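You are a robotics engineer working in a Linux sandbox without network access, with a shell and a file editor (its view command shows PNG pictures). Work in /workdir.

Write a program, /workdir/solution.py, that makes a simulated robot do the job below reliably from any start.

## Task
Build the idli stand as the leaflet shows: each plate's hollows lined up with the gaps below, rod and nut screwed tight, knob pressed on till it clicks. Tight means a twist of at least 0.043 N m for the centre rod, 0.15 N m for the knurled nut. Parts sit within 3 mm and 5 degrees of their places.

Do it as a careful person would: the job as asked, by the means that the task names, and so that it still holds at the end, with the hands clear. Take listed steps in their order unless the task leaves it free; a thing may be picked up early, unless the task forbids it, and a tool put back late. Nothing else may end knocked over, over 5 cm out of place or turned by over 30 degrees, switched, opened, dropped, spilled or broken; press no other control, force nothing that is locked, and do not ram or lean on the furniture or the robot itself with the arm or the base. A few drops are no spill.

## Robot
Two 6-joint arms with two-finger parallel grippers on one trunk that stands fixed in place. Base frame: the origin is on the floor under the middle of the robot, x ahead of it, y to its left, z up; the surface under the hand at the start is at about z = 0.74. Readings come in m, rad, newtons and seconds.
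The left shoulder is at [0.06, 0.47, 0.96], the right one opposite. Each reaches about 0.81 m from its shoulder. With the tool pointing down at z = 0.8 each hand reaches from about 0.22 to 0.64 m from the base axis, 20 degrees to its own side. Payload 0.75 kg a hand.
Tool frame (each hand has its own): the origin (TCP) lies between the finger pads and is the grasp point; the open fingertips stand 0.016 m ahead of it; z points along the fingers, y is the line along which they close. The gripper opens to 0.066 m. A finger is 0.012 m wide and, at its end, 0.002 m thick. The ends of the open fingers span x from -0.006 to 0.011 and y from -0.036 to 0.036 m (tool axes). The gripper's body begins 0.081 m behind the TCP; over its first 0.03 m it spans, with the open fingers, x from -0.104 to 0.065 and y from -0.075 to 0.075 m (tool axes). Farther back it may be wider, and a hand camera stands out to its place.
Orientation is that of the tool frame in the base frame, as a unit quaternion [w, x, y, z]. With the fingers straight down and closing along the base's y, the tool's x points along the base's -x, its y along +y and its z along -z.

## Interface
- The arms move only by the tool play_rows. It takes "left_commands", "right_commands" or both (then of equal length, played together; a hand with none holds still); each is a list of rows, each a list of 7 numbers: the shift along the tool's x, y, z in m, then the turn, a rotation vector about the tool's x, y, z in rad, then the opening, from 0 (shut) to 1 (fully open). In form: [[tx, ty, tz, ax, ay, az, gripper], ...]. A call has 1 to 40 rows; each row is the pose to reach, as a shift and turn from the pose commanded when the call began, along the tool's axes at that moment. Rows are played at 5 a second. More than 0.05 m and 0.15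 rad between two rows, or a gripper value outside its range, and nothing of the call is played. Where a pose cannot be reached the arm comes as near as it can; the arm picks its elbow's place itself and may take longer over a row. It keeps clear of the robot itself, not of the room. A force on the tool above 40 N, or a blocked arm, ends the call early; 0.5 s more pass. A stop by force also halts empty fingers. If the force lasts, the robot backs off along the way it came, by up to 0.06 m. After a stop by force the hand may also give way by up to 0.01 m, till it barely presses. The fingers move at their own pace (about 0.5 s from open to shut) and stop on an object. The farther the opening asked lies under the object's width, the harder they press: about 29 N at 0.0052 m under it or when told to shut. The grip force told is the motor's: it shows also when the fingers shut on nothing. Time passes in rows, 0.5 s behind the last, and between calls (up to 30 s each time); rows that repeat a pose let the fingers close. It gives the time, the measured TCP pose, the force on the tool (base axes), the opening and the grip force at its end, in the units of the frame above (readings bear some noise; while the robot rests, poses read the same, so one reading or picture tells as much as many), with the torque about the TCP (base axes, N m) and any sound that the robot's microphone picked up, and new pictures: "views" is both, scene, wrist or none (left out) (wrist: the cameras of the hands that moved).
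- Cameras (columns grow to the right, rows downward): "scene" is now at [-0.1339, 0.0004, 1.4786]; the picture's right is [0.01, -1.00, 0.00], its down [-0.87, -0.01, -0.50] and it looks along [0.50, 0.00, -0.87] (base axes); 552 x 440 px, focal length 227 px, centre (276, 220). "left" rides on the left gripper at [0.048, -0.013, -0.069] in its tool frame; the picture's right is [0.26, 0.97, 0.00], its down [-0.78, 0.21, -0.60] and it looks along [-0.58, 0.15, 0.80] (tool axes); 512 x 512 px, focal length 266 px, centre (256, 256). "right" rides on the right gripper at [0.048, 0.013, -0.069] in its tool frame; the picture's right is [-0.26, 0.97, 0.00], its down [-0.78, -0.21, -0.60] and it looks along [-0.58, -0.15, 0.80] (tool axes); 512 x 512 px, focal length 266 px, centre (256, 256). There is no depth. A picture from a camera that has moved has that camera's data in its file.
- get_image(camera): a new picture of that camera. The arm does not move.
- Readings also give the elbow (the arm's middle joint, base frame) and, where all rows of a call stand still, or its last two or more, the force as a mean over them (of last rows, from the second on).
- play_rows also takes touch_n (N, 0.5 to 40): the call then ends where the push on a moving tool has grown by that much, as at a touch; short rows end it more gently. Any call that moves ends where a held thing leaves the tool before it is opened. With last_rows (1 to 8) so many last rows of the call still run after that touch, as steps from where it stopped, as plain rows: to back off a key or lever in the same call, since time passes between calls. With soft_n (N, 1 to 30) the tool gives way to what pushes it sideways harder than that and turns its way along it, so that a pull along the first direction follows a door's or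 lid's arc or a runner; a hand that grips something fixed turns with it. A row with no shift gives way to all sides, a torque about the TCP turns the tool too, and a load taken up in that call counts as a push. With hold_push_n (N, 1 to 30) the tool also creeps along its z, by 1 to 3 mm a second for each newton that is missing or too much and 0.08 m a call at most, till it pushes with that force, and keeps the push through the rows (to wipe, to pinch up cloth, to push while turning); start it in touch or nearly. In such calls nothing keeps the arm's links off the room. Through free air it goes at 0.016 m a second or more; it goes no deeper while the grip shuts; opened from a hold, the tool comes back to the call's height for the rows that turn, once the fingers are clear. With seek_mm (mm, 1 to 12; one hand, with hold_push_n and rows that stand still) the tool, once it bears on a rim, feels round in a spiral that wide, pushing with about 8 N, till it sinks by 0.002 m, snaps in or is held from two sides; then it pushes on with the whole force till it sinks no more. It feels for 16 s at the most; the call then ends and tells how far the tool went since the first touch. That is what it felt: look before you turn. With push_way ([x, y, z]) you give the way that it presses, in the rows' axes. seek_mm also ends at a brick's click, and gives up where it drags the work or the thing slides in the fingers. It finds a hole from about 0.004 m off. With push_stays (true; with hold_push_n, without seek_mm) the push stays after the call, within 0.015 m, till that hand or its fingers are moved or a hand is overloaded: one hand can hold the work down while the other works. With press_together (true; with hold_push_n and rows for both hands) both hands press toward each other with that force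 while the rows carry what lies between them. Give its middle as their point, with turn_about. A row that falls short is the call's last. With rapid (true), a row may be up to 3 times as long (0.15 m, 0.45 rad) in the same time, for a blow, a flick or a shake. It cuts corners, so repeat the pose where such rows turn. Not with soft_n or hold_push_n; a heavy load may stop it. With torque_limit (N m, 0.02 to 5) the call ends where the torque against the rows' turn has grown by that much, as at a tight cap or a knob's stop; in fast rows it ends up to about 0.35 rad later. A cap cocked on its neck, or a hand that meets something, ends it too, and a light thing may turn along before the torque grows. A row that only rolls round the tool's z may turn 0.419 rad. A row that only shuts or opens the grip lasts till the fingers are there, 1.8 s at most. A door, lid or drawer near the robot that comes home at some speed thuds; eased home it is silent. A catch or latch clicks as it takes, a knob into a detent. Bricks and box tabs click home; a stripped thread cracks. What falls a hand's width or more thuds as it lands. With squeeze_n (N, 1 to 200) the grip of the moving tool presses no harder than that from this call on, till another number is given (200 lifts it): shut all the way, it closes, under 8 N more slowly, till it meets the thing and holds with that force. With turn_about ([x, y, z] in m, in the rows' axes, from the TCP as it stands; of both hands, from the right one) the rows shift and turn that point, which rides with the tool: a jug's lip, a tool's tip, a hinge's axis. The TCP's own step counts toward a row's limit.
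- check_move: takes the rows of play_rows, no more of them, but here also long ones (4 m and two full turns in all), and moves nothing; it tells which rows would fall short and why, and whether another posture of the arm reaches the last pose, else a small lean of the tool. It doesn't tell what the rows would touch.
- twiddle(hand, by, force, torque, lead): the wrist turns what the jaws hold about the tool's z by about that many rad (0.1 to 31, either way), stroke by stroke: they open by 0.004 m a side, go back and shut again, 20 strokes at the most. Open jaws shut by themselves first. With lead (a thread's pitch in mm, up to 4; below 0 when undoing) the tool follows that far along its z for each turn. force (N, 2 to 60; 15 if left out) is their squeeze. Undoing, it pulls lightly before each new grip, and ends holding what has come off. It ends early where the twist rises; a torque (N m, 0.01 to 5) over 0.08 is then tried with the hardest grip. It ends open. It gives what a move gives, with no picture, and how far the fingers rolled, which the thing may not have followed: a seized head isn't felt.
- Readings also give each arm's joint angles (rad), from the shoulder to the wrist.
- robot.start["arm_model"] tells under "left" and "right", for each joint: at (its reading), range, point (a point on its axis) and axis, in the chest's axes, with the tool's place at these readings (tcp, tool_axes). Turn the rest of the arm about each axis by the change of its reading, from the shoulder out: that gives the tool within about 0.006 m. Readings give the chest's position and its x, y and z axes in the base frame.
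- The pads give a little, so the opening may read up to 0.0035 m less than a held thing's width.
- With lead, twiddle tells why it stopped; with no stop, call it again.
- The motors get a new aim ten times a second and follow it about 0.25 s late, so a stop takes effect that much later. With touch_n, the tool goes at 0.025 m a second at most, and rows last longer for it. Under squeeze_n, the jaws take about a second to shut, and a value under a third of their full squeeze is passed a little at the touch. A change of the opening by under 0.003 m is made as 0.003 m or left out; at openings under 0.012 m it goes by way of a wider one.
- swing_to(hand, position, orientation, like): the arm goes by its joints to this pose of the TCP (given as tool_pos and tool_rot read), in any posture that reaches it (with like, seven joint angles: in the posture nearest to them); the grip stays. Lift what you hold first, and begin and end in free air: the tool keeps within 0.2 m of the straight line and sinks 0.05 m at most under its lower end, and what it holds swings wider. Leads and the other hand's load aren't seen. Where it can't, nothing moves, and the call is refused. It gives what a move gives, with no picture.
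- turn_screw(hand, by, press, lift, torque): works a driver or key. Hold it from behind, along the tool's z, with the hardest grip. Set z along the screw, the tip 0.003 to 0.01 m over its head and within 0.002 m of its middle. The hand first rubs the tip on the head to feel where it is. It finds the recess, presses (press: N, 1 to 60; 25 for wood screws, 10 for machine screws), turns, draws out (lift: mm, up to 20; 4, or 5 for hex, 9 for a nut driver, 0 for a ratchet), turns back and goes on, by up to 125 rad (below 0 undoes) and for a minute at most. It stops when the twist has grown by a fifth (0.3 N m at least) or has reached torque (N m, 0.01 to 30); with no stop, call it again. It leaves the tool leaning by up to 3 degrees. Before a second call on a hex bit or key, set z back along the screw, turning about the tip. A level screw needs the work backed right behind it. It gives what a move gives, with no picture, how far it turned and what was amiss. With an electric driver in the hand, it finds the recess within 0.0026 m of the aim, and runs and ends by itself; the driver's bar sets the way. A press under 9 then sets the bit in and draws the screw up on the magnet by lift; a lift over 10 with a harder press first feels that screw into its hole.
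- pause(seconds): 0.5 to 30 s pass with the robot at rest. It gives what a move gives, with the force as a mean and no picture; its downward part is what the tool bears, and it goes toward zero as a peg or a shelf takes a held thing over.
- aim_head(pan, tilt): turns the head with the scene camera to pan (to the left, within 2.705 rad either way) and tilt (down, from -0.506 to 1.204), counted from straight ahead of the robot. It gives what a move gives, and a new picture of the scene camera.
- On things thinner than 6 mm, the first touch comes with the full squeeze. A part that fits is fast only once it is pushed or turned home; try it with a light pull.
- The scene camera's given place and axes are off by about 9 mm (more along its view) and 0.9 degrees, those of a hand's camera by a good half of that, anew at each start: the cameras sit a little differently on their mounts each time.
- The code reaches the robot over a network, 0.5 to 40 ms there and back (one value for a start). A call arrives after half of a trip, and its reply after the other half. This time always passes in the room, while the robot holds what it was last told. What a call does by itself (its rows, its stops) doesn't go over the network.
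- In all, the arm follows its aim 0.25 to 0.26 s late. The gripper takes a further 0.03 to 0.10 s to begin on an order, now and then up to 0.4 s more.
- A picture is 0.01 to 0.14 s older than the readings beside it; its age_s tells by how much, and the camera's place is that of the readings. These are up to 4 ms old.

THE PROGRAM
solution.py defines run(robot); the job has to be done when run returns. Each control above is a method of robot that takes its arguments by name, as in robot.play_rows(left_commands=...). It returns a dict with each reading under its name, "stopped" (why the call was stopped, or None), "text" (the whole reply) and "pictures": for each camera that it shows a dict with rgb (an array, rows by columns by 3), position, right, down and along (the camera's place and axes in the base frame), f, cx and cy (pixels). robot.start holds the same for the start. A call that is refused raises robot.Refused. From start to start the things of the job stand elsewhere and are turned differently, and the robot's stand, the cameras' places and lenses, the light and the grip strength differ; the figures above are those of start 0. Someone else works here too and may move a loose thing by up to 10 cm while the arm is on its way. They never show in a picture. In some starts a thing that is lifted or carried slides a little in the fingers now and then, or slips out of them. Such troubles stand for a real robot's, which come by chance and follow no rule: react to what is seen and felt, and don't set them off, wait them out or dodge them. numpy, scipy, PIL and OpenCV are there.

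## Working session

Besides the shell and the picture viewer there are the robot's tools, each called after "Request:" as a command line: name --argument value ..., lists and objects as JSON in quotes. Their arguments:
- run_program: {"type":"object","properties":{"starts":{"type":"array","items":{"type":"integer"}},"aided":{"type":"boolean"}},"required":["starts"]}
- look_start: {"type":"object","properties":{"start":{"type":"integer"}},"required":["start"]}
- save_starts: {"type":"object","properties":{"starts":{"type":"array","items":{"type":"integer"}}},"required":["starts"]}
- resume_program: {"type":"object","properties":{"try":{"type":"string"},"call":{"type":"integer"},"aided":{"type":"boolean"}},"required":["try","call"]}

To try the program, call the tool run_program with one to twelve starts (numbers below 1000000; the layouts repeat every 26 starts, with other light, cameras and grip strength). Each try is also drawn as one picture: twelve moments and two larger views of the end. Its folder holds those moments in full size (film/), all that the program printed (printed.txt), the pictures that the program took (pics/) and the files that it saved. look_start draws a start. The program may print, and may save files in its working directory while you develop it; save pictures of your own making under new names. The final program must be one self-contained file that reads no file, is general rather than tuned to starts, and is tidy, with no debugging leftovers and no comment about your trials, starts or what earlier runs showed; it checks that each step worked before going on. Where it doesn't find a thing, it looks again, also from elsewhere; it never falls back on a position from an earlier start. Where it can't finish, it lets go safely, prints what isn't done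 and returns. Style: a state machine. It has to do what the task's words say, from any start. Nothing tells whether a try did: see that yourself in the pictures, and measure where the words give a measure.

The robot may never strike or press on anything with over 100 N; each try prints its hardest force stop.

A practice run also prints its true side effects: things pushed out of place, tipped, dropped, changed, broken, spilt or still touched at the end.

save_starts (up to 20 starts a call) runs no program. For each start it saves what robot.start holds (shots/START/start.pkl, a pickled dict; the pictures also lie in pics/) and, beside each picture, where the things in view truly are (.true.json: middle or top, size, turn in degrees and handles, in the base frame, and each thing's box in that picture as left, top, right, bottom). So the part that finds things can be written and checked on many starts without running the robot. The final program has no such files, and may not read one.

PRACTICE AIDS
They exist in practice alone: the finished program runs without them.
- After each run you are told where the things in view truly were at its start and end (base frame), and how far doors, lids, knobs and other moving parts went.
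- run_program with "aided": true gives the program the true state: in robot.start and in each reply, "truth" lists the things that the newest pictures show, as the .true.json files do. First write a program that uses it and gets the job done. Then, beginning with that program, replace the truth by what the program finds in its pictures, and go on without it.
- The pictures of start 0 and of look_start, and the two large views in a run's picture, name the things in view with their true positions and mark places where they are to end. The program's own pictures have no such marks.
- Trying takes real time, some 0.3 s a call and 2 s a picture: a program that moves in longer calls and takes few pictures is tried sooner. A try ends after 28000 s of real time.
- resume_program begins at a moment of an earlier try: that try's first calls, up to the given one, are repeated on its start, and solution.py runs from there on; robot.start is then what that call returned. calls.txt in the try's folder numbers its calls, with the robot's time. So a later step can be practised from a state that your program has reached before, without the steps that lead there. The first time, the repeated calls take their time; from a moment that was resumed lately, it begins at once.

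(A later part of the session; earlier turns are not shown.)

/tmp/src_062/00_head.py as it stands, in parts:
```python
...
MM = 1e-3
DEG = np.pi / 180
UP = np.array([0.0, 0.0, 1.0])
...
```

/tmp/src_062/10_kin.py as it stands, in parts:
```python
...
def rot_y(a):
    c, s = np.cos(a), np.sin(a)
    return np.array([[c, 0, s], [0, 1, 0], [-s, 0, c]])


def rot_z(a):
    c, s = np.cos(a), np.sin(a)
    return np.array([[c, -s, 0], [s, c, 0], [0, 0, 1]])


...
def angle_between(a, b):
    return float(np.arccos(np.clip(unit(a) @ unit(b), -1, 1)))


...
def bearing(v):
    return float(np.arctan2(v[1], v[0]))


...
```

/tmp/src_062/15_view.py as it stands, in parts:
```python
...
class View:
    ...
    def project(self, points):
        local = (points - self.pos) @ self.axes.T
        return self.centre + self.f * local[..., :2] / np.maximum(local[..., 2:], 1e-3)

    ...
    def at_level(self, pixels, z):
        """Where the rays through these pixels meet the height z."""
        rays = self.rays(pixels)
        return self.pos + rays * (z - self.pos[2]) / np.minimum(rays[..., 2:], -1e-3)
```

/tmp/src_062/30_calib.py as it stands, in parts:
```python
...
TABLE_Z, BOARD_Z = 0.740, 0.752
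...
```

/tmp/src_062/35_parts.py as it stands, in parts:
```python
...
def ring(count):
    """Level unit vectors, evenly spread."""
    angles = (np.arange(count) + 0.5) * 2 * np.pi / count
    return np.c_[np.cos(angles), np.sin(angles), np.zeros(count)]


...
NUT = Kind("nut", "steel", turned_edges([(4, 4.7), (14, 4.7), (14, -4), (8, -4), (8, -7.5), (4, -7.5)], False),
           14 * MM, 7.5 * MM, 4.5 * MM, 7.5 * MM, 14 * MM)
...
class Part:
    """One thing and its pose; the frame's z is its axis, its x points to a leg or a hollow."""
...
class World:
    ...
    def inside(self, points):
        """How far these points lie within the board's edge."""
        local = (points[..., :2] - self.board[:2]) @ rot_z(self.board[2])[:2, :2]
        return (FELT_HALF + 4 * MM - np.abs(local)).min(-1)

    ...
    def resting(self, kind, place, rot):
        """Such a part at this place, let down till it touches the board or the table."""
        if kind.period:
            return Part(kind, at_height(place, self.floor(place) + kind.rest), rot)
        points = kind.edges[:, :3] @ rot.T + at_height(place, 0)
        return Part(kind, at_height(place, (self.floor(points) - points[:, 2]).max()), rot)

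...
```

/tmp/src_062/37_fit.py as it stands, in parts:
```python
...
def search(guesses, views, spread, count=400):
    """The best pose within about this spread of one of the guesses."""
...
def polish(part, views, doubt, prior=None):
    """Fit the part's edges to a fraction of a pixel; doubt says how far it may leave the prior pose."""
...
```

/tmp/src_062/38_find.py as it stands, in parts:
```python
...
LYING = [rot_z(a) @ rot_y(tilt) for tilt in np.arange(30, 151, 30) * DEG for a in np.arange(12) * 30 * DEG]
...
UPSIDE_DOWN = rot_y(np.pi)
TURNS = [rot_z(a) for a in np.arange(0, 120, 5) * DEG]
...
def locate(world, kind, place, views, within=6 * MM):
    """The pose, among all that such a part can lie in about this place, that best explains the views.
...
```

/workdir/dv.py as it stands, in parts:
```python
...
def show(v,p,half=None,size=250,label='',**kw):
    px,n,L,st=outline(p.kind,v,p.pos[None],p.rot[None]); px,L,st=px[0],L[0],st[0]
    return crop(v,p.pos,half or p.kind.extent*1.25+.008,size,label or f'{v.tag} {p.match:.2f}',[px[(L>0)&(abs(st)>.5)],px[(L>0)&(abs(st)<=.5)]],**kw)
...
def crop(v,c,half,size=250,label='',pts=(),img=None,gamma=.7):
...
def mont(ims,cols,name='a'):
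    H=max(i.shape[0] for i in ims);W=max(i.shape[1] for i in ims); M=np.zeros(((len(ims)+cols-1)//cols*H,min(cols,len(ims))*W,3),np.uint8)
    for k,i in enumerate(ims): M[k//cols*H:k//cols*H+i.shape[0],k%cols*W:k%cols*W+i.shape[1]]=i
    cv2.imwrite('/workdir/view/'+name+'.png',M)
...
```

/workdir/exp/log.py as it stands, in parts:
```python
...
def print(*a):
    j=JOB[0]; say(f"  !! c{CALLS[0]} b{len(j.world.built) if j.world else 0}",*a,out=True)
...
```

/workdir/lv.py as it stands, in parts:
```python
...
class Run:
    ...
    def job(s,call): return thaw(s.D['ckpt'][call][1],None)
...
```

```bash
cd /workdir && cat reg.py; cat rs.py; cat exp/log.py
```

```text
# regression of locate / level_fit on logged pictures: python3 reg.py RUN...
from lv import *
import collections
def tr(p,T):
    T=[t for t in T if p.kind.name in t['name'] and not (p.kind is ROD and 'board' in t['name'])]
    if not T: return None
    def c(t): return np.array(t['centre'])+(.0135*heading((t['yaw']+90)*DEG) if p.kind is FOOT else 0)
    t=min(T,key=lambda t:np.linalg.norm((c(t)-p.pos+[0,0,.006*(p.kind is PLATE)])*[1,1,.5]))
    return flat(p.pos-c(t))/MM,(wrap(p.yaw/DEG-t['yaw']-(90 if p.kind is PLATE else -90),120) if p.kind.period else 0),t['tilt']
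for run in sys.argv[1:]:
    R=Run(run); prev=None
    for n,e in enumerate(R.E):
        if e['state'] not in ('pick','inspect','align','screw','tighten_rod','press'): prev=None; continue
        v=R[n]; j=v.job; w=j.world
        if e['state']=='pick' and (not w.built or not j.plan.final or j.witness is v.arm):
            p=j.plan.part; k=SOCKET if p.kind is ROD else p.kind
            V=[v] if prev is None or k is SOCKET else [prev,v]
            if k is SOCKET and prev is not None: continue
            prev=prev or v
            s=locate(w,k,p.pos,V); m=rated(s,V[-1:]).match; s.kind=p.kind; t=tr(s,e['truth'])
            g=board_grid(w); g=g[(gaps(g,w.columns())>k.extent*.6+.012)&(w.inside(g)>.01)]; g=g[np.argmin(flat(g-p.pos))]
            em=rated(locate(w,k,g,V),V[-1:]).match if len(V)==1 else np.nan
            tilt=angle_between(s.axis,UP)/DEG
            print(run,n,'L',p.kind.name,len(V),'%.2f %.2f'%(m,em),*(('%.1f %.1f %.0f'%t,'%.0f'%tilt) if t else ('nan',)*4),flush=True)
        elif w.built and e['gap']>.035:
            prev=None; wd=w.widest(); s=level_fit(wd,v); t=tr(s,e['truth'])
            up=level_fit(Part(PLATE,wd.pos+UP*(.028 if wd.kind is PLATE else .023),wd.rot),v).match if n%2 else np.nan
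            print(run,n,'S',wd.kind.name,e['state'][:5],'%.2f %.2f'%(s.match,up),*(('%.1f %.1f %.0f'%t,'0') if t else ('nan',)*4),flush=True)
import numpy as np,collections,sys
G=collections.defaultdict(list)
for f in sys.argv[1:]:
  for l in open(f):
    w=l.split()
    if len(w)==11: G[tuple(w[2:5])].append((w[0],w[1],*map(float,w[5:])))
    else: print(l[:150].strip())
for k,v in sorted(G.items()):
    a=np.array([x[2:] for x in v]); te=np.abs(np.minimum(a[:,5],180-a[:,5])-np.minimum(a[:,4],180-a[:,4]))
    print(*k,len(v),'match min %.2f med %.2f | absent max %.2f | err med %.1f max %.1f | dy %.1f | tilt %.0f'%(a[:,0].min(),np.median(a[:,0]),np.nanmax(np.r_[a[:,1],-9]),np.nanmedian(a[:,2]),np.nanmax(a[:,2]),np.nanmax(np.abs(a[:,3])),np.nanmax(te)),
      [x[:2]+(x[2],x[4],x[5],x[6],x[7]) for x,t in zip(v,te) if x[2]<.2 or x[4]>3 or t>15 or abs(x[5])>3][:4],[x[:2]+(x[3],) for x in v if x[3]>.1][:3])
# ---- dev harness
import resource,pickle,io,base64,traceback,sys,time
np.set_printoptions(precision=1,suppress=True,linewidth=190)
FORCES=[]; CALLS=[0]; NPIC=[0]; LOGV=[]; CKPT={}; JOB=[None]; G=globals(); LOGF=open('log.txt','w',buffering=1)
_print=print
def say(*a,out=False):
    t=' '.join(str(x) for x in a); LOGF.write(t+'\n')
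    if out: _print(t)
def print(*a):
    j=JOB[0]; say(f"  !! c{CALLS[0]} b{len(j.world.built) if j.world else 0}",*a,out=True)
class Wrap:
    def __init__(s,r): s.r=r; s.start=r.start; s.Refused=r.Refused; s.last=r.start
    def __getattr__(s,n):
        f=getattr(s.r,n)
        def g(**k):
            if CALLS[0]>1400: say('CALL CAP',out=True); raise Halt
            CALLS[0]+=1; r=f(**k); s.last=r if 'clock' in r else s.last
            if 'clock' in r: FORCES.append((CALLS[0],n,[h for h in SIDES if h+'_commands' in k],r['stopped'],{h:np.r_[np.delete(r[h+'_joint angles'],2),r[h+'_wrist_force'],r[h+'_ft_torque'],r[h+'_tool_pos']] for h in SIDES}))
            x=' / '.join(l for l in r['text'].splitlines() if not l.startswith(('left','right','chest','head','clock','stops so')))
            if x or r['stopped']: say('      >>',x[:300])
            return r
        return g
class Pk(pickle.Pickler):
    def persistent_id(s,o):
        if isinstance(o,Wrap): return 'robot'
        if isinstance(o,Kind): return o.name.upper()
        if isinstance(o,type) and G.get(o.__name__) is o: return o.__name__
        if isinstance(o,dict) and 'clock' in o: return 'reply'
        if isinstance(o,View): return 'none'
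def freeze(o):
    b=io.BytesIO(); Pk(b).dump(o); return b.getvalue()
def thaw(b,robot):
    u=pickle.Unpickler(io.BytesIO(b)); u.persistent_load=lambda n:{'robot':robot,'reply':robot and robot.start,'none':None}[n] if n.islower() else G[n]; return u.load()
def dsc(p):
    t=angle_between(p.axis,UP)/DEG
    return f"{p.kind.name} {p.pos/MM} y{p.yaw/DEG:.0f}"+(f" t{t:.0f}@{bearing(p.axis)/DEG:.0f}" if t>.5 else '')+f" m{p.match:.2f}"
def pitch_of(h): return np.arctan2(-h.rot[0,2],-h.rot[2,2])
def after(owner,name,f):
    get,put=(G.get,G.__setitem__) if owner is None else (lambda n:getattr(owner,n),lambda n,v:setattr(owner,n,v))
    try: old=get(name)
    except AttributeError: return
    if old is None: return
    def new(*a,**k):
        r=old(*a,**k); f(r,*a,**k); return r
    put(name,new)
def tru(r,near=None):
    for t in r.get('truth') or []:
        if near is None or flat(np.array(t['centre'])-near)<.04 and 'board' not in t['name']: say('        T',t['name'][-6:],(np.array(t['centre'])/MM).round().astype(int),t['yaw'],t['tilt'],t['foot_top_z'])
def _look(v,a):
    j=JOB[0]; LOGV.append(dict(n=NPIC[0],side=a.side,q=v.q,f=v.f,gap=a.gap,state=j.state_name,job=freeze(j),truth=a.reply.get('truth'),call=CALLS[0])); say('    pic',NPIC[0],a.side[0]); NPIC[0]+=1
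after(Arm,'look',_look)
def ft(a): return f"F{np.array(a.reply.get(a.side+'_mean force',a.reply[a.side+'_wrist_force']))} Tz{a.reply[a.side+'_ft_torque'][2]:.2f} gap{a.gap/MM:.1f} fg{a.reply[a.side+'_finger_force']}"
STEPS=[]
after(Arm,'line',lambda r,a,pos,rot,**k:k.get('free',True) or STEPS.append('%.0f:%.0f/%.0f'%(a.pos[2]/MM,(a.pos[2]-pos[2])/MM,a.push)))
after(None,'lower',lambda r,a,pos,rot,*x,**k:(say('    lower z%.1f'%(pos[2]/MM),r,(a.pos-pos)/MM,*STEPS),STEPS.clear()))
after(None,'seen_hold',lambda r,h,v,**k:say('    hold',r.pos/MM,'by',(r.pos-h.pos)/MM,vector_of(r.rot@h.rot.T)/DEG,'m%.2f'%r.match,err(carried(r,v.arm.pos,v.arm.rot),v.arm.reply)))
after(Arm,'settle',lambda r,a,pos,rot,**k:say('    settle',r/MM,'%.1fdeg push %.0f F %.0f'%(np.linalg.norm(vector_of(rot@a.rot.T))/DEG,a.push,a.strain)))
after(None,'tug',lambda r,a,k:say('    tug z%.1f push %.0f'%(a.pos[2]/MM,a.push)))
after(Arm,'grip',lambda r,a,o,**k:say('    grip %.0f z%.1f'%(o/MM,a.pos[2]/MM),ft(a)))
after(None,'swivel',lambda r,a,c,s,**k:say('    swivel %.2f %.2f'%(s,r),a.pos/MM,ft(a)))
after(Arm,'roll',lambda r,a,o,*x,**k:o>0 and say('    roll %.2f -> %.2f'%(o,a.rolled),a.pos/MM,ft(a)))
after(None,'travel',lambda r,a,w,q,*k:say('    travel miss',(a.pos-a.pose_at(q)[0])/MM) if np.linalg.norm(a.pos-a.pose_at(q)[0])>.005 else None)
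def err(p,reply):
    T=[t for t in reply.get('truth') or [] if p.kind.name in t['name'] and not (p.kind is ROD and 'board' in t['name'])]
    if not T: return ''
    def c(t): return np.array(t['centre'])+(.0135*heading((t['yaw']+90)*DEG) if p.kind is FOOT else 0)
    t=min(T,key=lambda t:np.linalg.norm((c(t)-p.pos+[0,0,.006*(p.kind is PLATE)])*[1,1,.5]))
    y=f" dy{wrap(p.yaw/DEG-t['yaw']-(90 if p.kind is PLATE else -90),120):.0f}" if p.kind.period else ''
    return f" ERR {((p.pos-c(t))/MM)[:2]}{y} tt{t['tilt']} z{t['foot_top_z']}"
after(Job,'sight',lambda r,j,p,v,*k:say('    saw',dsc(p),err(p,v[-1].arm.reply)))
after(Job,'see_stand',lambda r,j,a,*x,**k:(say('    stand',dsc(r),err(r,a.reply),'mis%.1f'%(j.misturn()/DEG)),VERBOSE and tru(a.reply,r.pos)))
after(Job,'choose',lambda r,j:j.plan and say('    plan',j.plan.arm.side,dsc(j.plan.part),'pitch %.2f cost %.1f'%(pitch_of(j.plan.hold),j.plan.cost),'' if j.plan.final else 'aside '+dsc(j.plan.goal)))
after(None,'calibrate',lambda r,*a:say('    calibrated',r[0]/MM,'%.2f'%r[1]))
after(Job,'survey',lambda r,j:[say('    found',dsc(p)) for p in j.world.loose])
World.mishaps=[]
VERBOSE=False; RESUME=None; STOP=lambda j,s:False
def dump(): pickle.dump(dict(views=LOGV,ckpt=CKPT,forces=FORCES),open('log.pkl','wb'))
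class Halt(BaseException): pass
def hook(name):
    old=getattr(Job,name)
    def new(j):
        j.state_name=name; n=len(j.world.built) if j.world else 0
        CKPT[CALLS[0]]=CKPT.get(CALLS[0]) or (name,freeze(j)); say(f"{j.robot.last['clock']:.0f}s call {CALLS[0]} {name.upper()} built {n}")
        if name=='choose': dump()
        if STOP(j,name): raise Halt
        return old(j)
    setattr(Job,name,new)
def run(robot):
    for s in State:
        if hasattr(Job,s.name.lower()) and s.name!='DONE': hook(s.name.lower())
    robot=Wrap(robot); t0=time.process_time()
    try:
        if RESUME:
            CALLS[0]=RESUME[0]; JOB[0]=j=thaw(base64.b64decode(RESUME[2]),robot)
            for a in j.arms: a.note(robot.start)
            G.get('PREP',lambda j:None)(j)
            j.run(State[RESUME[1].upper()])
        else: JOB[0]=j=Job(robot); j.state_name=''; j.run()
    except Halt: pass
    except Exception: say(traceback.format_exc()[-700:],out=True)
    say('END built',len(j.world.built) if j.world else 0,'calls',CALLS[0],'pics',NPIC[0],'clock %.0f cpu %.0f mem %d'%(robot.last['clock'],time.process_time()-t0,resource.getrusage(0).ru_maxrss//1024),out=True)
    dump()
```

```bash
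cd /workdir && sed -n 1,45p runs/062_start79/log.txt | cut -c1-120; cat > /tmp/t.py <<'E'
from lv import *
R=Run('062_start79')
ims=[]
for n,e in enumerate(R.E):
    if e['state']=='survey' and n<30 or n in(82,83):
        v=R[n]
        c=np.array([.626,-.114,.752]); u=v.project(c)
        if (u>0).all() and (u<512).all() and np.linalg.norm(v.pos-c)<.2:
            ims.append(crop(v,c,.035,330,f"{n} {e['state']}"))
            print(n,(v.pos-c)/MM,[ (t['centre'],t['tilt'],t['yaw'],t['size']) for t in e['truth'] if 'nut' in t['name']])
mont(ims,4)
E
python3 - < /tmp/t.py; ls runs | awk -F_start '{s=$2%26; if(s==1||s==9||s==11||s==22) print $0}' | tr '\n' ' '
```

```text
0s call 0 CALIBRATE built 0
    pic 0 l
    pic 1 l
    pic 2 l
    pic 3 l
    pic 4 l
    pic 5 l
    pic 6 l
    pic 7 l
    pic 8 r
    pic 9 r
    pic 10 r
    pic 11 r
    pic 12 r
    pic 13 r
    pic 14 r
    pic 15 r
    calibrated [444.1  49.6  16.9] 0.14
98s call 39 SURVEY built 0
    pic 16 r
    pic 17 r
    pic 18 r
    pic 19 r
    pic 20 r
    pic 21 r
    found plate [352.3 394.1 770. ] y0 m0.00
    found plate [517.1 224.8 770. ] y0 m0.00
    found plate [524.2 401.  770. ] y0 m0.00
    found plate [ 572.1 -304.3  770. ] y0 m0.00
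    found plate [ 327.4 -382.5  758. ] y0 m0.00
    found foot [512.7  14.7 774. ] y88 m0.00
    found sleeve [321.7  73.5 759.4] y0 m0.00
    found sleeve [338.7  13.8 759.4] y0 m0.00
    found sleeve [313.4 207.4 759.4] y0 m0.00
    found sleeve [ 401.9 -173.2  759.4] y0 m0.00
    found sleeve [300.9 121.2 759.4] y0 m0.00
    found rod [342.6 172.7 902. ] y0 m0.41
    found washer [447.2 -85.4 762.5] y-0 m0.89
    found nut [ 623.7 -110.9  752.1] y-20 t112@-177 m0.47
    found knob [374.3 -80.3 771.7] y0 m0.60
169s call 52 CHOOSE built 0
    plan right foot [512.7  14.7 774. ] y88 m0.00 pitch 0.52 cost 0.1 
169s call 52 PICK built 0
    pic 22 r
    saw foot [512.8  15.9 773.8] y89 m0.79  ERR [-1.   1.4] dy0 tt0 z[0.752, 0.78]
16 [-90.19 -42.76 123.66] [([0.625, -0.114, 0.752], 52, -57.0, [0.028, 0.028, 0.012])]
17 [-107.9    56.01  103.06] [([0.625, -0.114, 0.752], 52, -57.0, [0.028, 0.028, 0.012])]
82 [-84.27 -42.76 117.33] [([0.626, -0.114, 0.752], 46, -55.0, [0.028, 0.028, 0.012])]
83 [-77.51  11.67  90.82] [([0.626, -0.114, 0.752], 46, -55.0, [0.028, 0.028, 0.012])]
002_start1 022_start27 022_start35 024_start27 024_start37 024_start48 035_start1 038_start1 038_start11 038_start9 039_start11 040_start11 041_start11 042_start11 043_start11 044_start11 045_start1 045_start9 046_start1 048_start1 049_start1 056_start63 056_start74 058_start53 059_start61 062_start79 062_start87 
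```

View /workdir/view/a.png

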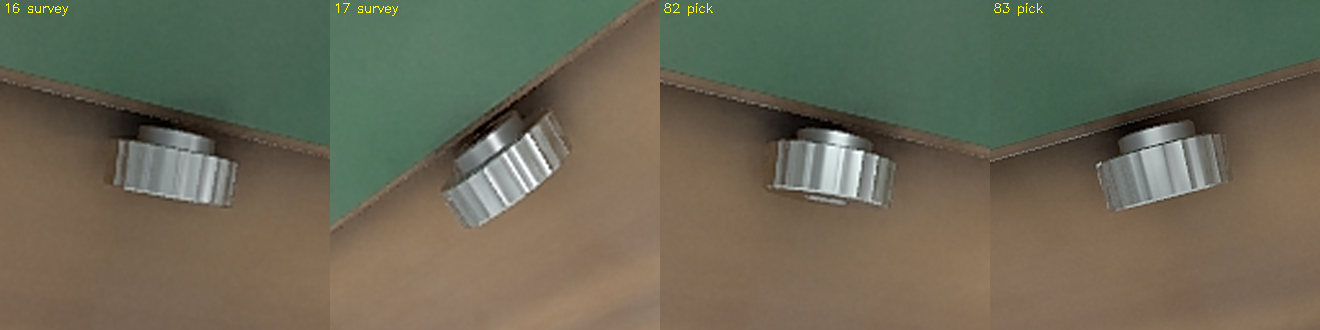

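```bash
cd /workdir && cat > /tmp/t.py <<'E'
from lv import *
R=Run('062_start79')
ims=[]
for ns in ((16,17),(82,83)):
    V=[R[n] for n in ns]; w=V[-1].job.world if ns[0]>20 else R[82].job.world
    s=locate(w,NUT,np.array([.625,-.114,.752]),V); print('found',s.pos/MM,angle_between(s.axis,UP)/DEG,bearing(s.axis)/DEG,s.score,s.match)
    t=Part(NUT,[.627,-.114,.753],rot_y(48*DEG))
    t=search([t],V,[.003,.003,.003,.1,.1,0],1000); t=polish(t,V,[0.003, 0.003, 0.002, 0.1, 0.1, 0]); print('true ',t.pos/MM,angle_between(t.axis,UP)/DEG,bearing(t.axis)/DEG,t.score,t.match)
    for p in (s,t):
        for v in V: ims.append(show(v,p,size=330,half=.03))
mont(ims,4)
E
OMP_NUM_THREADS=1 python3 - < /tmp/t.py
```

```text
found [ 626.61 -112.44  752.77] 53.585773065224075 1.5911754962300706 61.21420874965293 0.7042620616196515
true  [ 626.35 -112.5   753.2 ] 53.1965356972679 1.8750595379063477 60.20015590318255 0.6883958370283968
found [ 628.04 -112.13  752.09] 48.10263952042534 1.0174748898673078 60.71375566476688 0.6529160722422355
true  [ 628.07 -112.13  752.08] 48.05973128064978 0.811729130894739 59.841713539226404 0.6400264275259737
```

View /workdir/view/a.png

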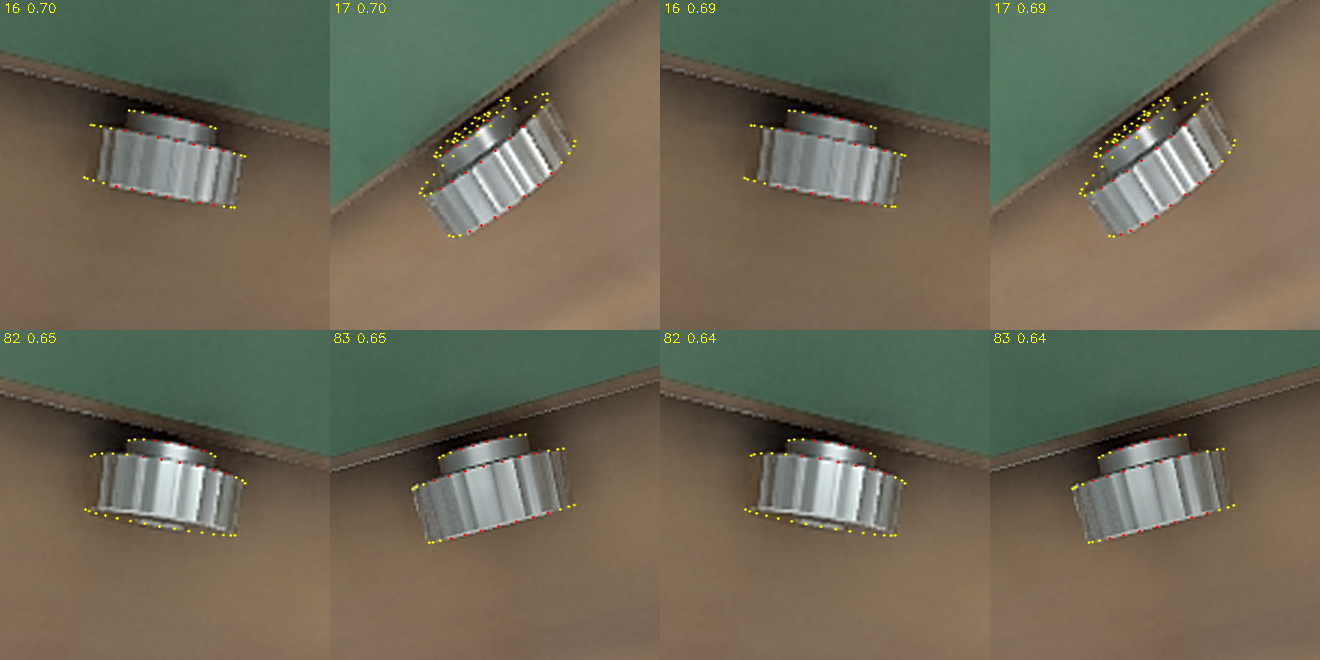

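```bash
cd /workdir && cat > /tmp/lean.py <<'E'
from lv import *
import os
S=[]
for run in '045_start1 045_start9 046_start1 056_start63 056_start74 058_start53 059_start61 062_start79 062_start87'.split():
    try: R=Run(run)
    except Exception as x: print(run,'fail',x); continue
    for n,e in enumerate(R.E):
        T=[t for t in e['truth'] or [] if 'nut' in t['name'] and t['tilt']>15 and t['centre'][2]<.78]
        if not T or e['state'] not in('survey','pick'): continue
        try: v=R[n]
        except Exception as x: print(run,n,'fail',x); break
        c=np.array(T[0]['centre']); d=c-v.pos
        if np.linalg.norm(d)<.19 and angle_between(d,v.axes[2])<.45: print(run,n,e['state'],c,T[0]['tilt'],(-d/MM).round())
E
OMP_NUM_THREADS=1 python3 - < /tmp/lean.py; grep -h "nut.* t[0-9]*@" runs/0[456]*/log.txt | grep -v plan | cut -c1-110 | head -40
```

```text
045_start1 16 survey [ 0.62 -0.11  0.75] 52 [-89. -42. 126.]
045_start1 17 survey [ 0.62 -0.11  0.75] 52 [-107.   57.  104.]
045_start9 16 survey [ 0.32 -0.19  0.75] 90 [-22.  -1. 142.]
045_start9 17 survey [ 0.32 -0.19  0.75] 90 [-59. -43. 128.]
045_start9 93 pick [ 0.32 -0.19  0.75] 90 [-20.   1. 150.]
045_start9 94 pick [ 0.32 -0.19  0.75] 90 [-63.  14. 120.]
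046_start1 16 survey [ 0.62 -0.11  0.75] 52 [-90. -39. 126.]
046_start1 17 survey [ 0.62 -0.11  0.75] 52 [-107.   59.  105.]
046_start1 101 pick [ 0.63 -0.11  0.75] 48 [-87. -44. 117.]
046_start1 102 pick [ 0.63 -0.11  0.75] 48 [-76.   2. 101.]
056_start63 16 survey [ 0.62 -0.18  0.75] 46 [-72. -20. 140.]
056_start63 17 survey [ 0.62 -0.18  0.75] 46 [-102.   69.  103.]
056_start63 88 pick [ 0.62 -0.18  0.75] 44 [-71. -18. 139.]
056_start74 18 survey [ 0.36 -0.09  0.75] 29 [ -3.  -9. 156.]
056_start74 101 pick [ 0.36 -0.09  0.75] 29 [ -2.  68. 134.]
058_start53 16 survey [ 0.62 -0.11  0.75] 52 [-88. -38. 124.]
058_start53 17 survey [ 0.62 -0.11  0.75] 52 [-106.   59.  104.]
059_start61 16 survey [ 0.32 -0.19  0.75] 90 [-19.  -0. 143.]
059_start61 17 survey [ 0.32 -0.19  0.75] 90 [-58. -44. 128.]
062_start79 16 survey [ 0.62 -0.11  0.75] 52 [-89. -43. 124.]
062_start79 17 survey [ 0.62 -0.11  0.75] 52 [-107.   56.  103.]
062_start79 82 pick [ 0.63 -0.11  0.75] 46 [-84. -43. 117.]
062_start79 90 pick [ 0.45 -0.23  0.77] 90 [-12.  -1. 149.]
062_start79 91 pick [ 0.45 -0.23  0.77] 90 [-22.   7. 130.]
062_start79 95 pick [ 0.45 -0.23  0.77] 90 [-12.  -0. 149.]
062_start79 96 pick [ 0.45 -0.23  0.77] 90 [ -2.  16. 134.]
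062_start87 16 survey [ 0.32 -0.19  0.75] 90 [-15.  -8. 143.]
062_start87 17 survey [ 0.32 -0.19  0.75] 90 [-36. -86. 113.]
062_start87 87 pick [ 0.32 -0.19  0.75] 90 [-19.  -1. 150.]
062_start87 88 pick [ 0.32 -0.19  0.75] 90 [-49.  15. 118.]
    found nut [ 624.7 -110.5  751.2] y-12 t116@-176 m0.33
    found nut [ 307.6 -189.6  754.6] y58 t92@180 m0.48
    saw nut [ 307.5 -189.6  755.6] y87 t90@178 m0.48  ERR [-7.5 -0.6] tt90 z[0.734, 0.773]
    saw nut [ 307.8 -189.4  754.4] y72 t92@180 m0.54  ERR [-7.2 -0.4] tt90 z[0.734, 0.773]
    found nut [ 622.5 -112.5  751.8] y23 t114@176 m0.35
    found nut [ 622.5 -112.5  751.8] y23 t114@176 m0.35
    saw nut [ 627.  -111.7  751. ] y-2 t50@2 m0.71  ERR [1.  2.3] tt48 z[0.733, 0.771]
    saw nut [ 626.  -112.3  752.6] y-2 t49@2 m0.48  ERR [0.  1.7] tt48 z[0.733, 0.771]
    found nut [307.6   0.2 747.6] y59 t1@-11 m0.80
    found nut [307.6   0.2 747.6] y59 t1@-11 m0.80
    found nut [ 615.8 -176.4  755.2] y32 t111@175 m0.42
    saw nut [ 622.3 -184.3  760.9] y-46 t42@-7 m0.61  ERR [-2.7  0.7] tt44 z[0.735, 0.768]
    saw nut [ 624.7 -183.3  754.9] y1 t43@-2 m0.69  ERR [-0.3  1.7] tt44 z[0.735, 0.768]
    found nut [370.2 -87.3 750.1] y-141 t30@178 m0.63
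    found nut [370.2 -87.3 750.1] y-141 t30@178 m0.63
    saw nut [370.8 -89.  749.8] y-180 t30@180 m0.18  ERR [6.8 2. ] tt29 z[0.734, 0.764]
    saw nut [370.9 -88.4 750.9] y179 t26@-176 m0.80  ERR [6.9 2.6] tt29 z[0.734, 0.764]
    found nut [524.1  12.5 761.4] y154 t2@-77 m0.39
    found nut [ 621.1 -109.1  752.6] y-31 t106@-176 m0.43
    found nut [ 621.1 -109.1  752.6] y-31 t106@-176 m0.43
    found nut [ 621.1 -109.1  752.6] y-31 t106@-176 m0.43
    found nut [ 621.1 -109.1  752.6] y-31 t106@-176 m0.43
    found nut [ 621.1 -109.1  752.6] y-31 t106@-176 m0.43
    found nut [ 308.  -189.5  753.9] y-60 t92@179 m0.66
    found nut [ 308.  -189.5  753.9] y-60 t92@179 m0.66
    found nut [ 308.  -189.5  753.9] y-60 t92@179 m0.66
    found nut [ 623.7 -110.9  752.1] y-20 t112@-177 m0.47
    saw nut [ 620.8 -115.2  753.7] y-28 t101@-177 m0.42  ERR [-5.2 -1.2] tt46 z[0.733, 0.77]
    saw nut [ 622.2 -114.3  751.9] y-13 t108@-179 m0.51  ERR [-3.8 -0.3] tt46 z[0.733, 0.77]
    saw nut [ 450.3 -227.5  765.4] y-54 t89@30 m0.57  ERR [1.3 2.5] tt90 z[0.746, 0.786]
    saw nut [ 449.6 -229.9  769.5] y-110 t96@29 m0.32  ERR [0.6 0.1] tt90 z[0.746, 0.786]
    saw nut [ 455.4 -227.9  767.5] y-45 t88@30 m0.62  ERR [2.4 1.1] tt90 z[0.746, 0.786]
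    saw nut [ 455.2 -227.   764.2] y-60 t90@30 m0.65  ERR [2.2 2. ] tt90 z[0.746, 0.786]
    found nut [ 306.9 -188.3  755.3] y-92 t89@-180 m0.53
    saw nut [ 307.8 -188.5  754.9] y84 t91@179 m0.56  ERR [-7.2  0.5] tt90 z[0.734, 0.773]
    saw nut [ 307.9 -188.6  753.7] y86 t91@179 m0.65  ERR [-7.1  0.4] tt90 z[0.734, 0.773]
```

```bash
cd /workdir && cat > lean.py <<'E'
# regression of locate on leaning nuts
from lv import *
CASES=[('045_start1',(16,17),52,2),('046_start1',(16,17),52,2),('046_start1',(101,),48,2),('046_start1',(101,102),48,2),('058_start53',(16,17),52,2),('062_start79',(16,17),52,2),('062_start79',(82,),46,2),('062_start79',(82,83),46,2),
('056_start63',(16,17),46,-2),('056_start63',(88,),44,-2),('056_start63',(88,89),44,-2),('056_start74',(18,19),29,180),('056_start74',(101,),29,180),('056_start74',(101,102),29,180),('062_start87',(16,17),90,180),('062_start87',(87,),90,180),('045_start9',(93,94),90,180)]
RR={}
def test(loc,N=8,off=.007):
    rng=np.random.default_rng(1); tot=0; t0=time.time()
    for run,ns,tilt,b in CASES:
        R=RR.get(run) or RR.setdefault(run,Run(run)); V=[R[n] for n in ns]; w=R[30].job.world
        c=np.array([t for t in R.E[ns[0]]['truth'] if 'nut' in t['name']][0]['centre']); ax=rot_z(b*DEG)@rot_y(tilt*DEG)@UP
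        if b==180: c[0]-=.003
        out=[]
        for k in range(N):
            s=loc(w,NUT,c+np.r_[rng.uniform(-off,off,2),0],V); out.append((angle_between(s.axis,ax)/DEG,s.score))
        out=np.array(out); tot+=(out[:,0]>12).sum(); print(run,ns,' '.join('%.0f/%.0f'%tuple(o) for o in out),flush=True)
    print('bad',tot,'of',N*len(CASES),'%.1fs each'%((time.time()-t0)/N/len(CASES)))
E
cat > /tmp/t.py <<'E'
from lean import *
test(locate)
E
OMP_NUM_THREADS=1 python3 - < /tmp/t.py
```

```text
045_start1 (16, 17) 1/60 158/43 158/45 1/58 1/57 1/57 159/38 158/38
046_start1 (16, 17) 159/41 160/39 1/57 160/42 0/57 2/59 158/41 1/58
046_start1 (101,) 2/37 3/36 151/23 2/21 2/39 1/21 2/39 3/38
046_start1 (101, 102) 1/41 1/40 1/40 151/36 157/24 1/43 0/35 1/57
058_start53 (16, 17) 3/53 158/37 3/53 159/34 3/46 157/34 3/55 5/53
062_start79 (16, 17) 1/60 1/60 1/59 1/59 166/41 1/59 1/60 158/41
062_start79 (82,) 156/16 2/20 2/21 2/20 2/19 2/20 2/20 3/18
062_start79 (82, 83) 154/32 156/28 2/60 1/60 2/60 155/26 150/25 156/29
056_start63 (16, 17) 2/68 2/68 2/67 1/69 1/70 2/69 179/43 157/36
056_start63 (88,) 4/33 1/37 3/36 4/35 4/36 1/37 4/37 3/37
056_start63 (88, 89) 3/72 3/63 3/70 3/69 3/67 3/69 3/71 3/72
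056_start74 (18, 19) 42/20 1/116 1/117 124/19 52/67 2/121 1/117 2/119
056_start74 (101,) 76/19 29/12 29/13 29/13 75/19 29/13 74/21 73/23
056_start74 (101, 102) 3/88 29/-1 3/89 4/45 62/20 3/81 28/31 26/19
062_start87 (16, 17) 0/45 0/43 1/38 1/46 0/42 151/21 0/46 150/25
062_start87 (87,) 2/25 3/18 2/23 3/27 150/14 2/22 5/19 2/24
045_start9 (93, 94) 2/73 2/74 4/53 2/73 150/37 2/72 174/43 3/76
bad 44 of 136 1.1s each
```

```bash
cd /workdir && cat > /tmp/t.py <<'E'
from lean import *
import sys
def mk(count,spread,zs,tips,rounds=1):
  def loc(world, kind, place, views, within=6 * MM):
    for view in views:
        pixels = np.moveaxis(np.indices(view.hidden.shape)[::-1], 0, 2) + 0.5
        view.board = np.float32(world.inside(view.at_level(pixels, BOARD_Z)) > 0)
    def steady(guesses, count):
        found = search(guesses, views, [within, within, 0, 0, 0, turn / 2], count)
        found = polish(found, views, [0.003, 0.003, 0.4 * MM, 0, 0, turn])
        found.score = search([found], views, [0.001, 0.001, 0.004, 0, 0, 0], 100).score
        return found
    def poses(rots,places=[place]):
        return [world.resting(kind, p, rot) for rot in rots for p in places]
    turn=0
    fits=[steady(poses(TURNS[:1]),300)]
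    places=place+np.vstack([np.zeros(3),ring(6)*5*MM,ring(12)*10*MM])
    tipped=max((search(poses(rots,places), views, [spread,spread,zs,tips,tips, 0], count) for rots in ([LYING + [UPSIDE_DOWN] * 4] if rounds==1 else [LYING[:24],LYING[24:36],LYING[36:]+[UPSIDE_DOWN]*4])),key=lambda p:p.score)
    fits.append(polish(tipped, views, [0.003, 0.003, 0.002, 0.1, 0.1, turn]))
    return functools.reduce(lambda best, fit: fit if fit.score > 1.1 * best.score + 3 else best, fits)
  return loc
test(mk(*eval(sys.argv[1])),N=6)
E
(OMP_NUM_THREADS=1 python3 - "12000,.003,.002,.25,1" < /tmp/t.py > /tmp/o1.txt &  OMP_NUM_THREADS=1 python3 - "4000,.003,.002,.25,3" < /tmp/t.py > /tmp/o2.txt; wait); cat /tmp/o1.txt /tmp/o2.txt
```

```text
045_start1 (16, 17) 1/57 1/57 1/57 2/60 11/46 1/57
046_start1 (16, 17) 1/57 159/41 1/57 162/37 2/59 158/39
046_start1 (101,) 2/39 1/20 151/22 1/21 1/21 1/21
046_start1 (101, 102) 149/35 1/36 1/40 1/40 1/40 2/74
058_start53 (16, 17) 3/53 158/37 3/53 3/54 158/35 3/53
062_start79 (16, 17) 1/59 1/59 1/60 2/60 1/60 1/59
062_start79 (82,) 2/21 2/20 2/20 2/20 2/20 2/20
062_start79 (82, 83) 2/59 2/60 2/58 2/60 2/60 2/59
056_start63 (16, 17) 1/68 1/70 1/70 1/68 2/69 2/69
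056_start63 (88,) 2/34 3/37 4/37 4/36 3/36 3/34
056_start63 (88, 89) 2/71 3/71 3/71 5/65 3/68 4/58
056_start74 (18, 19) 1/122 1/119 1/122 1/120 55/66 52/68
056_start74 (101,) 74/18 1/24 3/24 1/20 74/21 75/21
056_start74 (101, 102) 3/88 3/90 3/89 3/90 3/87 3/90
062_start87 (16, 17) 1/45 2/45 0/43 1/43 0/45 1/43
062_start87 (87,) 2/22 4/24 2/23 2/24 3/25 3/24
045_start9 (93, 94) 3/75 2/58 2/75 3/77 3/74 2/57
bad 12 of 102 2.6s each
045_start1 (16, 17) 1/57 1/58 1/57 1/57 1/55 1/57
046_start1 (16, 17) 2/60 0/57 1/57 1/57 1/57 1/57
046_start1 (101,) 2/38 3/37 1/20 2/38 1/20 1/21
046_start1 (101, 102) 1/38 2/74 1/41 1/40 1/40 1/42
058_start53 (16, 17) 3/52 3/54 2/53 3/54 3/54 3/54
062_start79 (16, 17) 1/60 1/58 1/60 1/60 1/60 1/60
062_start79 (82,) 2/21 2/20 2/21 2/20 2/19 2/20
062_start79 (82, 83) 2/60 2/59 2/61 2/60 2/60 2/58
056_start63 (16, 17) 1/70 1/68 1/70 1/70 2/70 1/68
056_start63 (88,) 2/36 4/33 2/35 3/37 2/36 2/36
056_start63 (88, 89) 3/64 3/66 3/64 3/66 3/73 2/71
056_start74 (18, 19) 2/119 2/121 1/118 2/118 1/122 1/110
056_start74 (101,) 2/25 2/18 29/12 1/22 29/13 74/17
056_start74 (101, 102) 3/88 3/89 3/87 3/89 3/88 3/89
062_start87 (16, 17) 1/46 1/46 0/43 1/34 1/43 2/45
062_start87 (87,) 3/23 3/26 3/23 3/24 3/24 1/10
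045_start9 (93, 94) 2/73 2/57 2/57 2/55 2/56 2/55
bad 3 of 102 2.6s each
```

```bash
cd /workdir && cat > /tmp/t.py <<'E'
from lean import *
import sys
def mk(count,again):
  def loc(world, kind, place, views, within=6 * MM):
    for view in views:
        pixels = np.moveaxis(np.indices(view.hidden.shape)[::-1], 0, 2) + 0.5
        view.board = np.float32(world.inside(view.at_level(pixels, BOARD_Z)) > 0)
    def poses(rots,places=[place]):
        return [world.resting(kind, p, rot) for rot in rots for p in places]
    turn=0
    places=place+np.vstack([np.zeros(3),ring(6)*5*MM,ring(12)*10*MM])
    tipped=max((search(poses(rots,places), views, [.003,.003,.002,.25,.25, 0], count) for rots in [LYING[:24],LYING[24:36],LYING[36:]+[UPSIDE_DOWN]*4]),key=lambda p:p.score)
    o=[tipped]
    if again: tipped=search([tipped],views,[.005,.005,.005,.08,.08,0],1500); o.append(tipped)
    p=polish(tipped, views, [0.003, 0.003, 0.002, 0.1, 0.1, turn])
    print('   ',*[(q.pos/MM).round(1).tolist()+[round(q.score)] for q in o+[p]])
    return p
  return loc
CASES[:]=[CASES[k] for k in (2,3,6,16)]
test(mk(*eval(sys.argv[1])),N=5)
E
(OMP_NUM_THREADS=1 python3 - "4000,1" < /tmp/t.py | sed 's/np.float64//g')
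```

```text
    [624.9, -112.1, 754.1, 38] [627.6, -111.8, 749.5, 40] [627.7, -111.5, 749.8, 37]
    [625.2, -112.8, 753.0, 39] [626.6, -112.1, 751.3, 41] [626.8, -111.9, 751.1, 39]
    [626.8, -112.1, 751.3, 40] [627.0, -111.7, 750.2, 41] [627.3, -111.6, 750.4, 39]
    [626.5, -112.0, 751.4, 41] [626.5, -112.0, 751.4, 41] [626.8, -111.9, 751.4, 21]
    [625.1, -112.8, 753.3, 39] [626.6, -112.5, 751.0, 40] [627.0, -112.7, 751.0, 38]
046_start1 (101,) 2/37 2/39 2/39 1/21 2/38
    [625.2, -111.0, 752.8, 72] [626.6, -111.7, 751.0, 77] [626.6, -111.9, 751.5, 75]
    [625.2, -112.8, 753.0, 75] [626.1, -111.7, 752.0, 78] [626.3, -111.9, 752.0, 43]
    [625.5, -112.3, 752.7, 76] [626.7, -112.0, 750.9, 75] [626.7, -112.1, 751.4, 57]
    [624.2, -113.9, 754.5, 69] [625.3, -111.7, 753.1, 76] [626.0, -112.0, 752.6, 40]
    [623.4, -111.8, 755.9, 69] [625.3, -112.3, 753.5, 76] [626.0, -112.3, 752.8, 40]
046_start1 (101, 102) 2/75 1/43 1/57 1/40 1/40
    [624.5, -113.7, 756.7, 30] [627.1, -112.7, 752.6, 32] [627.7, -112.6, 752.7, 20]
    [628.9, -111.7, 750.1, 32] [627.0, -112.6, 753.1, 31] [627.5, -112.9, 753.0, 21]
    [626.3, -113.1, 753.7, 31] [628.5, -111.9, 750.1, 31] [629.2, -111.7, 749.9, 31]
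    [628.0, -113.0, 751.7, 31] [628.0, -112.2, 751.0, 32] [628.7, -112.2, 750.9, 22]
    [621.6, -116.1, 760.7, 23] [626.7, -113.0, 753.3, 32] [627.3, -112.9, 753.3, 20]
062_start79 (82,) 2/20 2/21 4/31 3/22 2/20
    [308.0, -189.5, 754.5, 76] [308.3, -189.3, 753.8, 77] [307.8, -189.4, 754.4, 73]
    [308.2, -189.1, 753.9, 75] [308.0, -189.2, 754.0, 75] [307.8, -189.3, 754.6, 73]
    [307.9, -189.8, 754.4, 76] [308.3, -189.6, 753.8, 79] [307.9, -189.6, 754.4, 76]
    [308.2, -189.8, 753.9, 78] [308.3, -190.0, 753.7, 78] [308.0, -189.9, 754.2, 75]
    [308.0, -190.1, 754.2, 77] [308.1, -189.9, 754.0, 79] [307.8, -189.7, 754.7, 75]
045_start9 (93, 94) 2/73 2/73 2/76 3/75 3/75
bad 0 of 20 2.3s each
```

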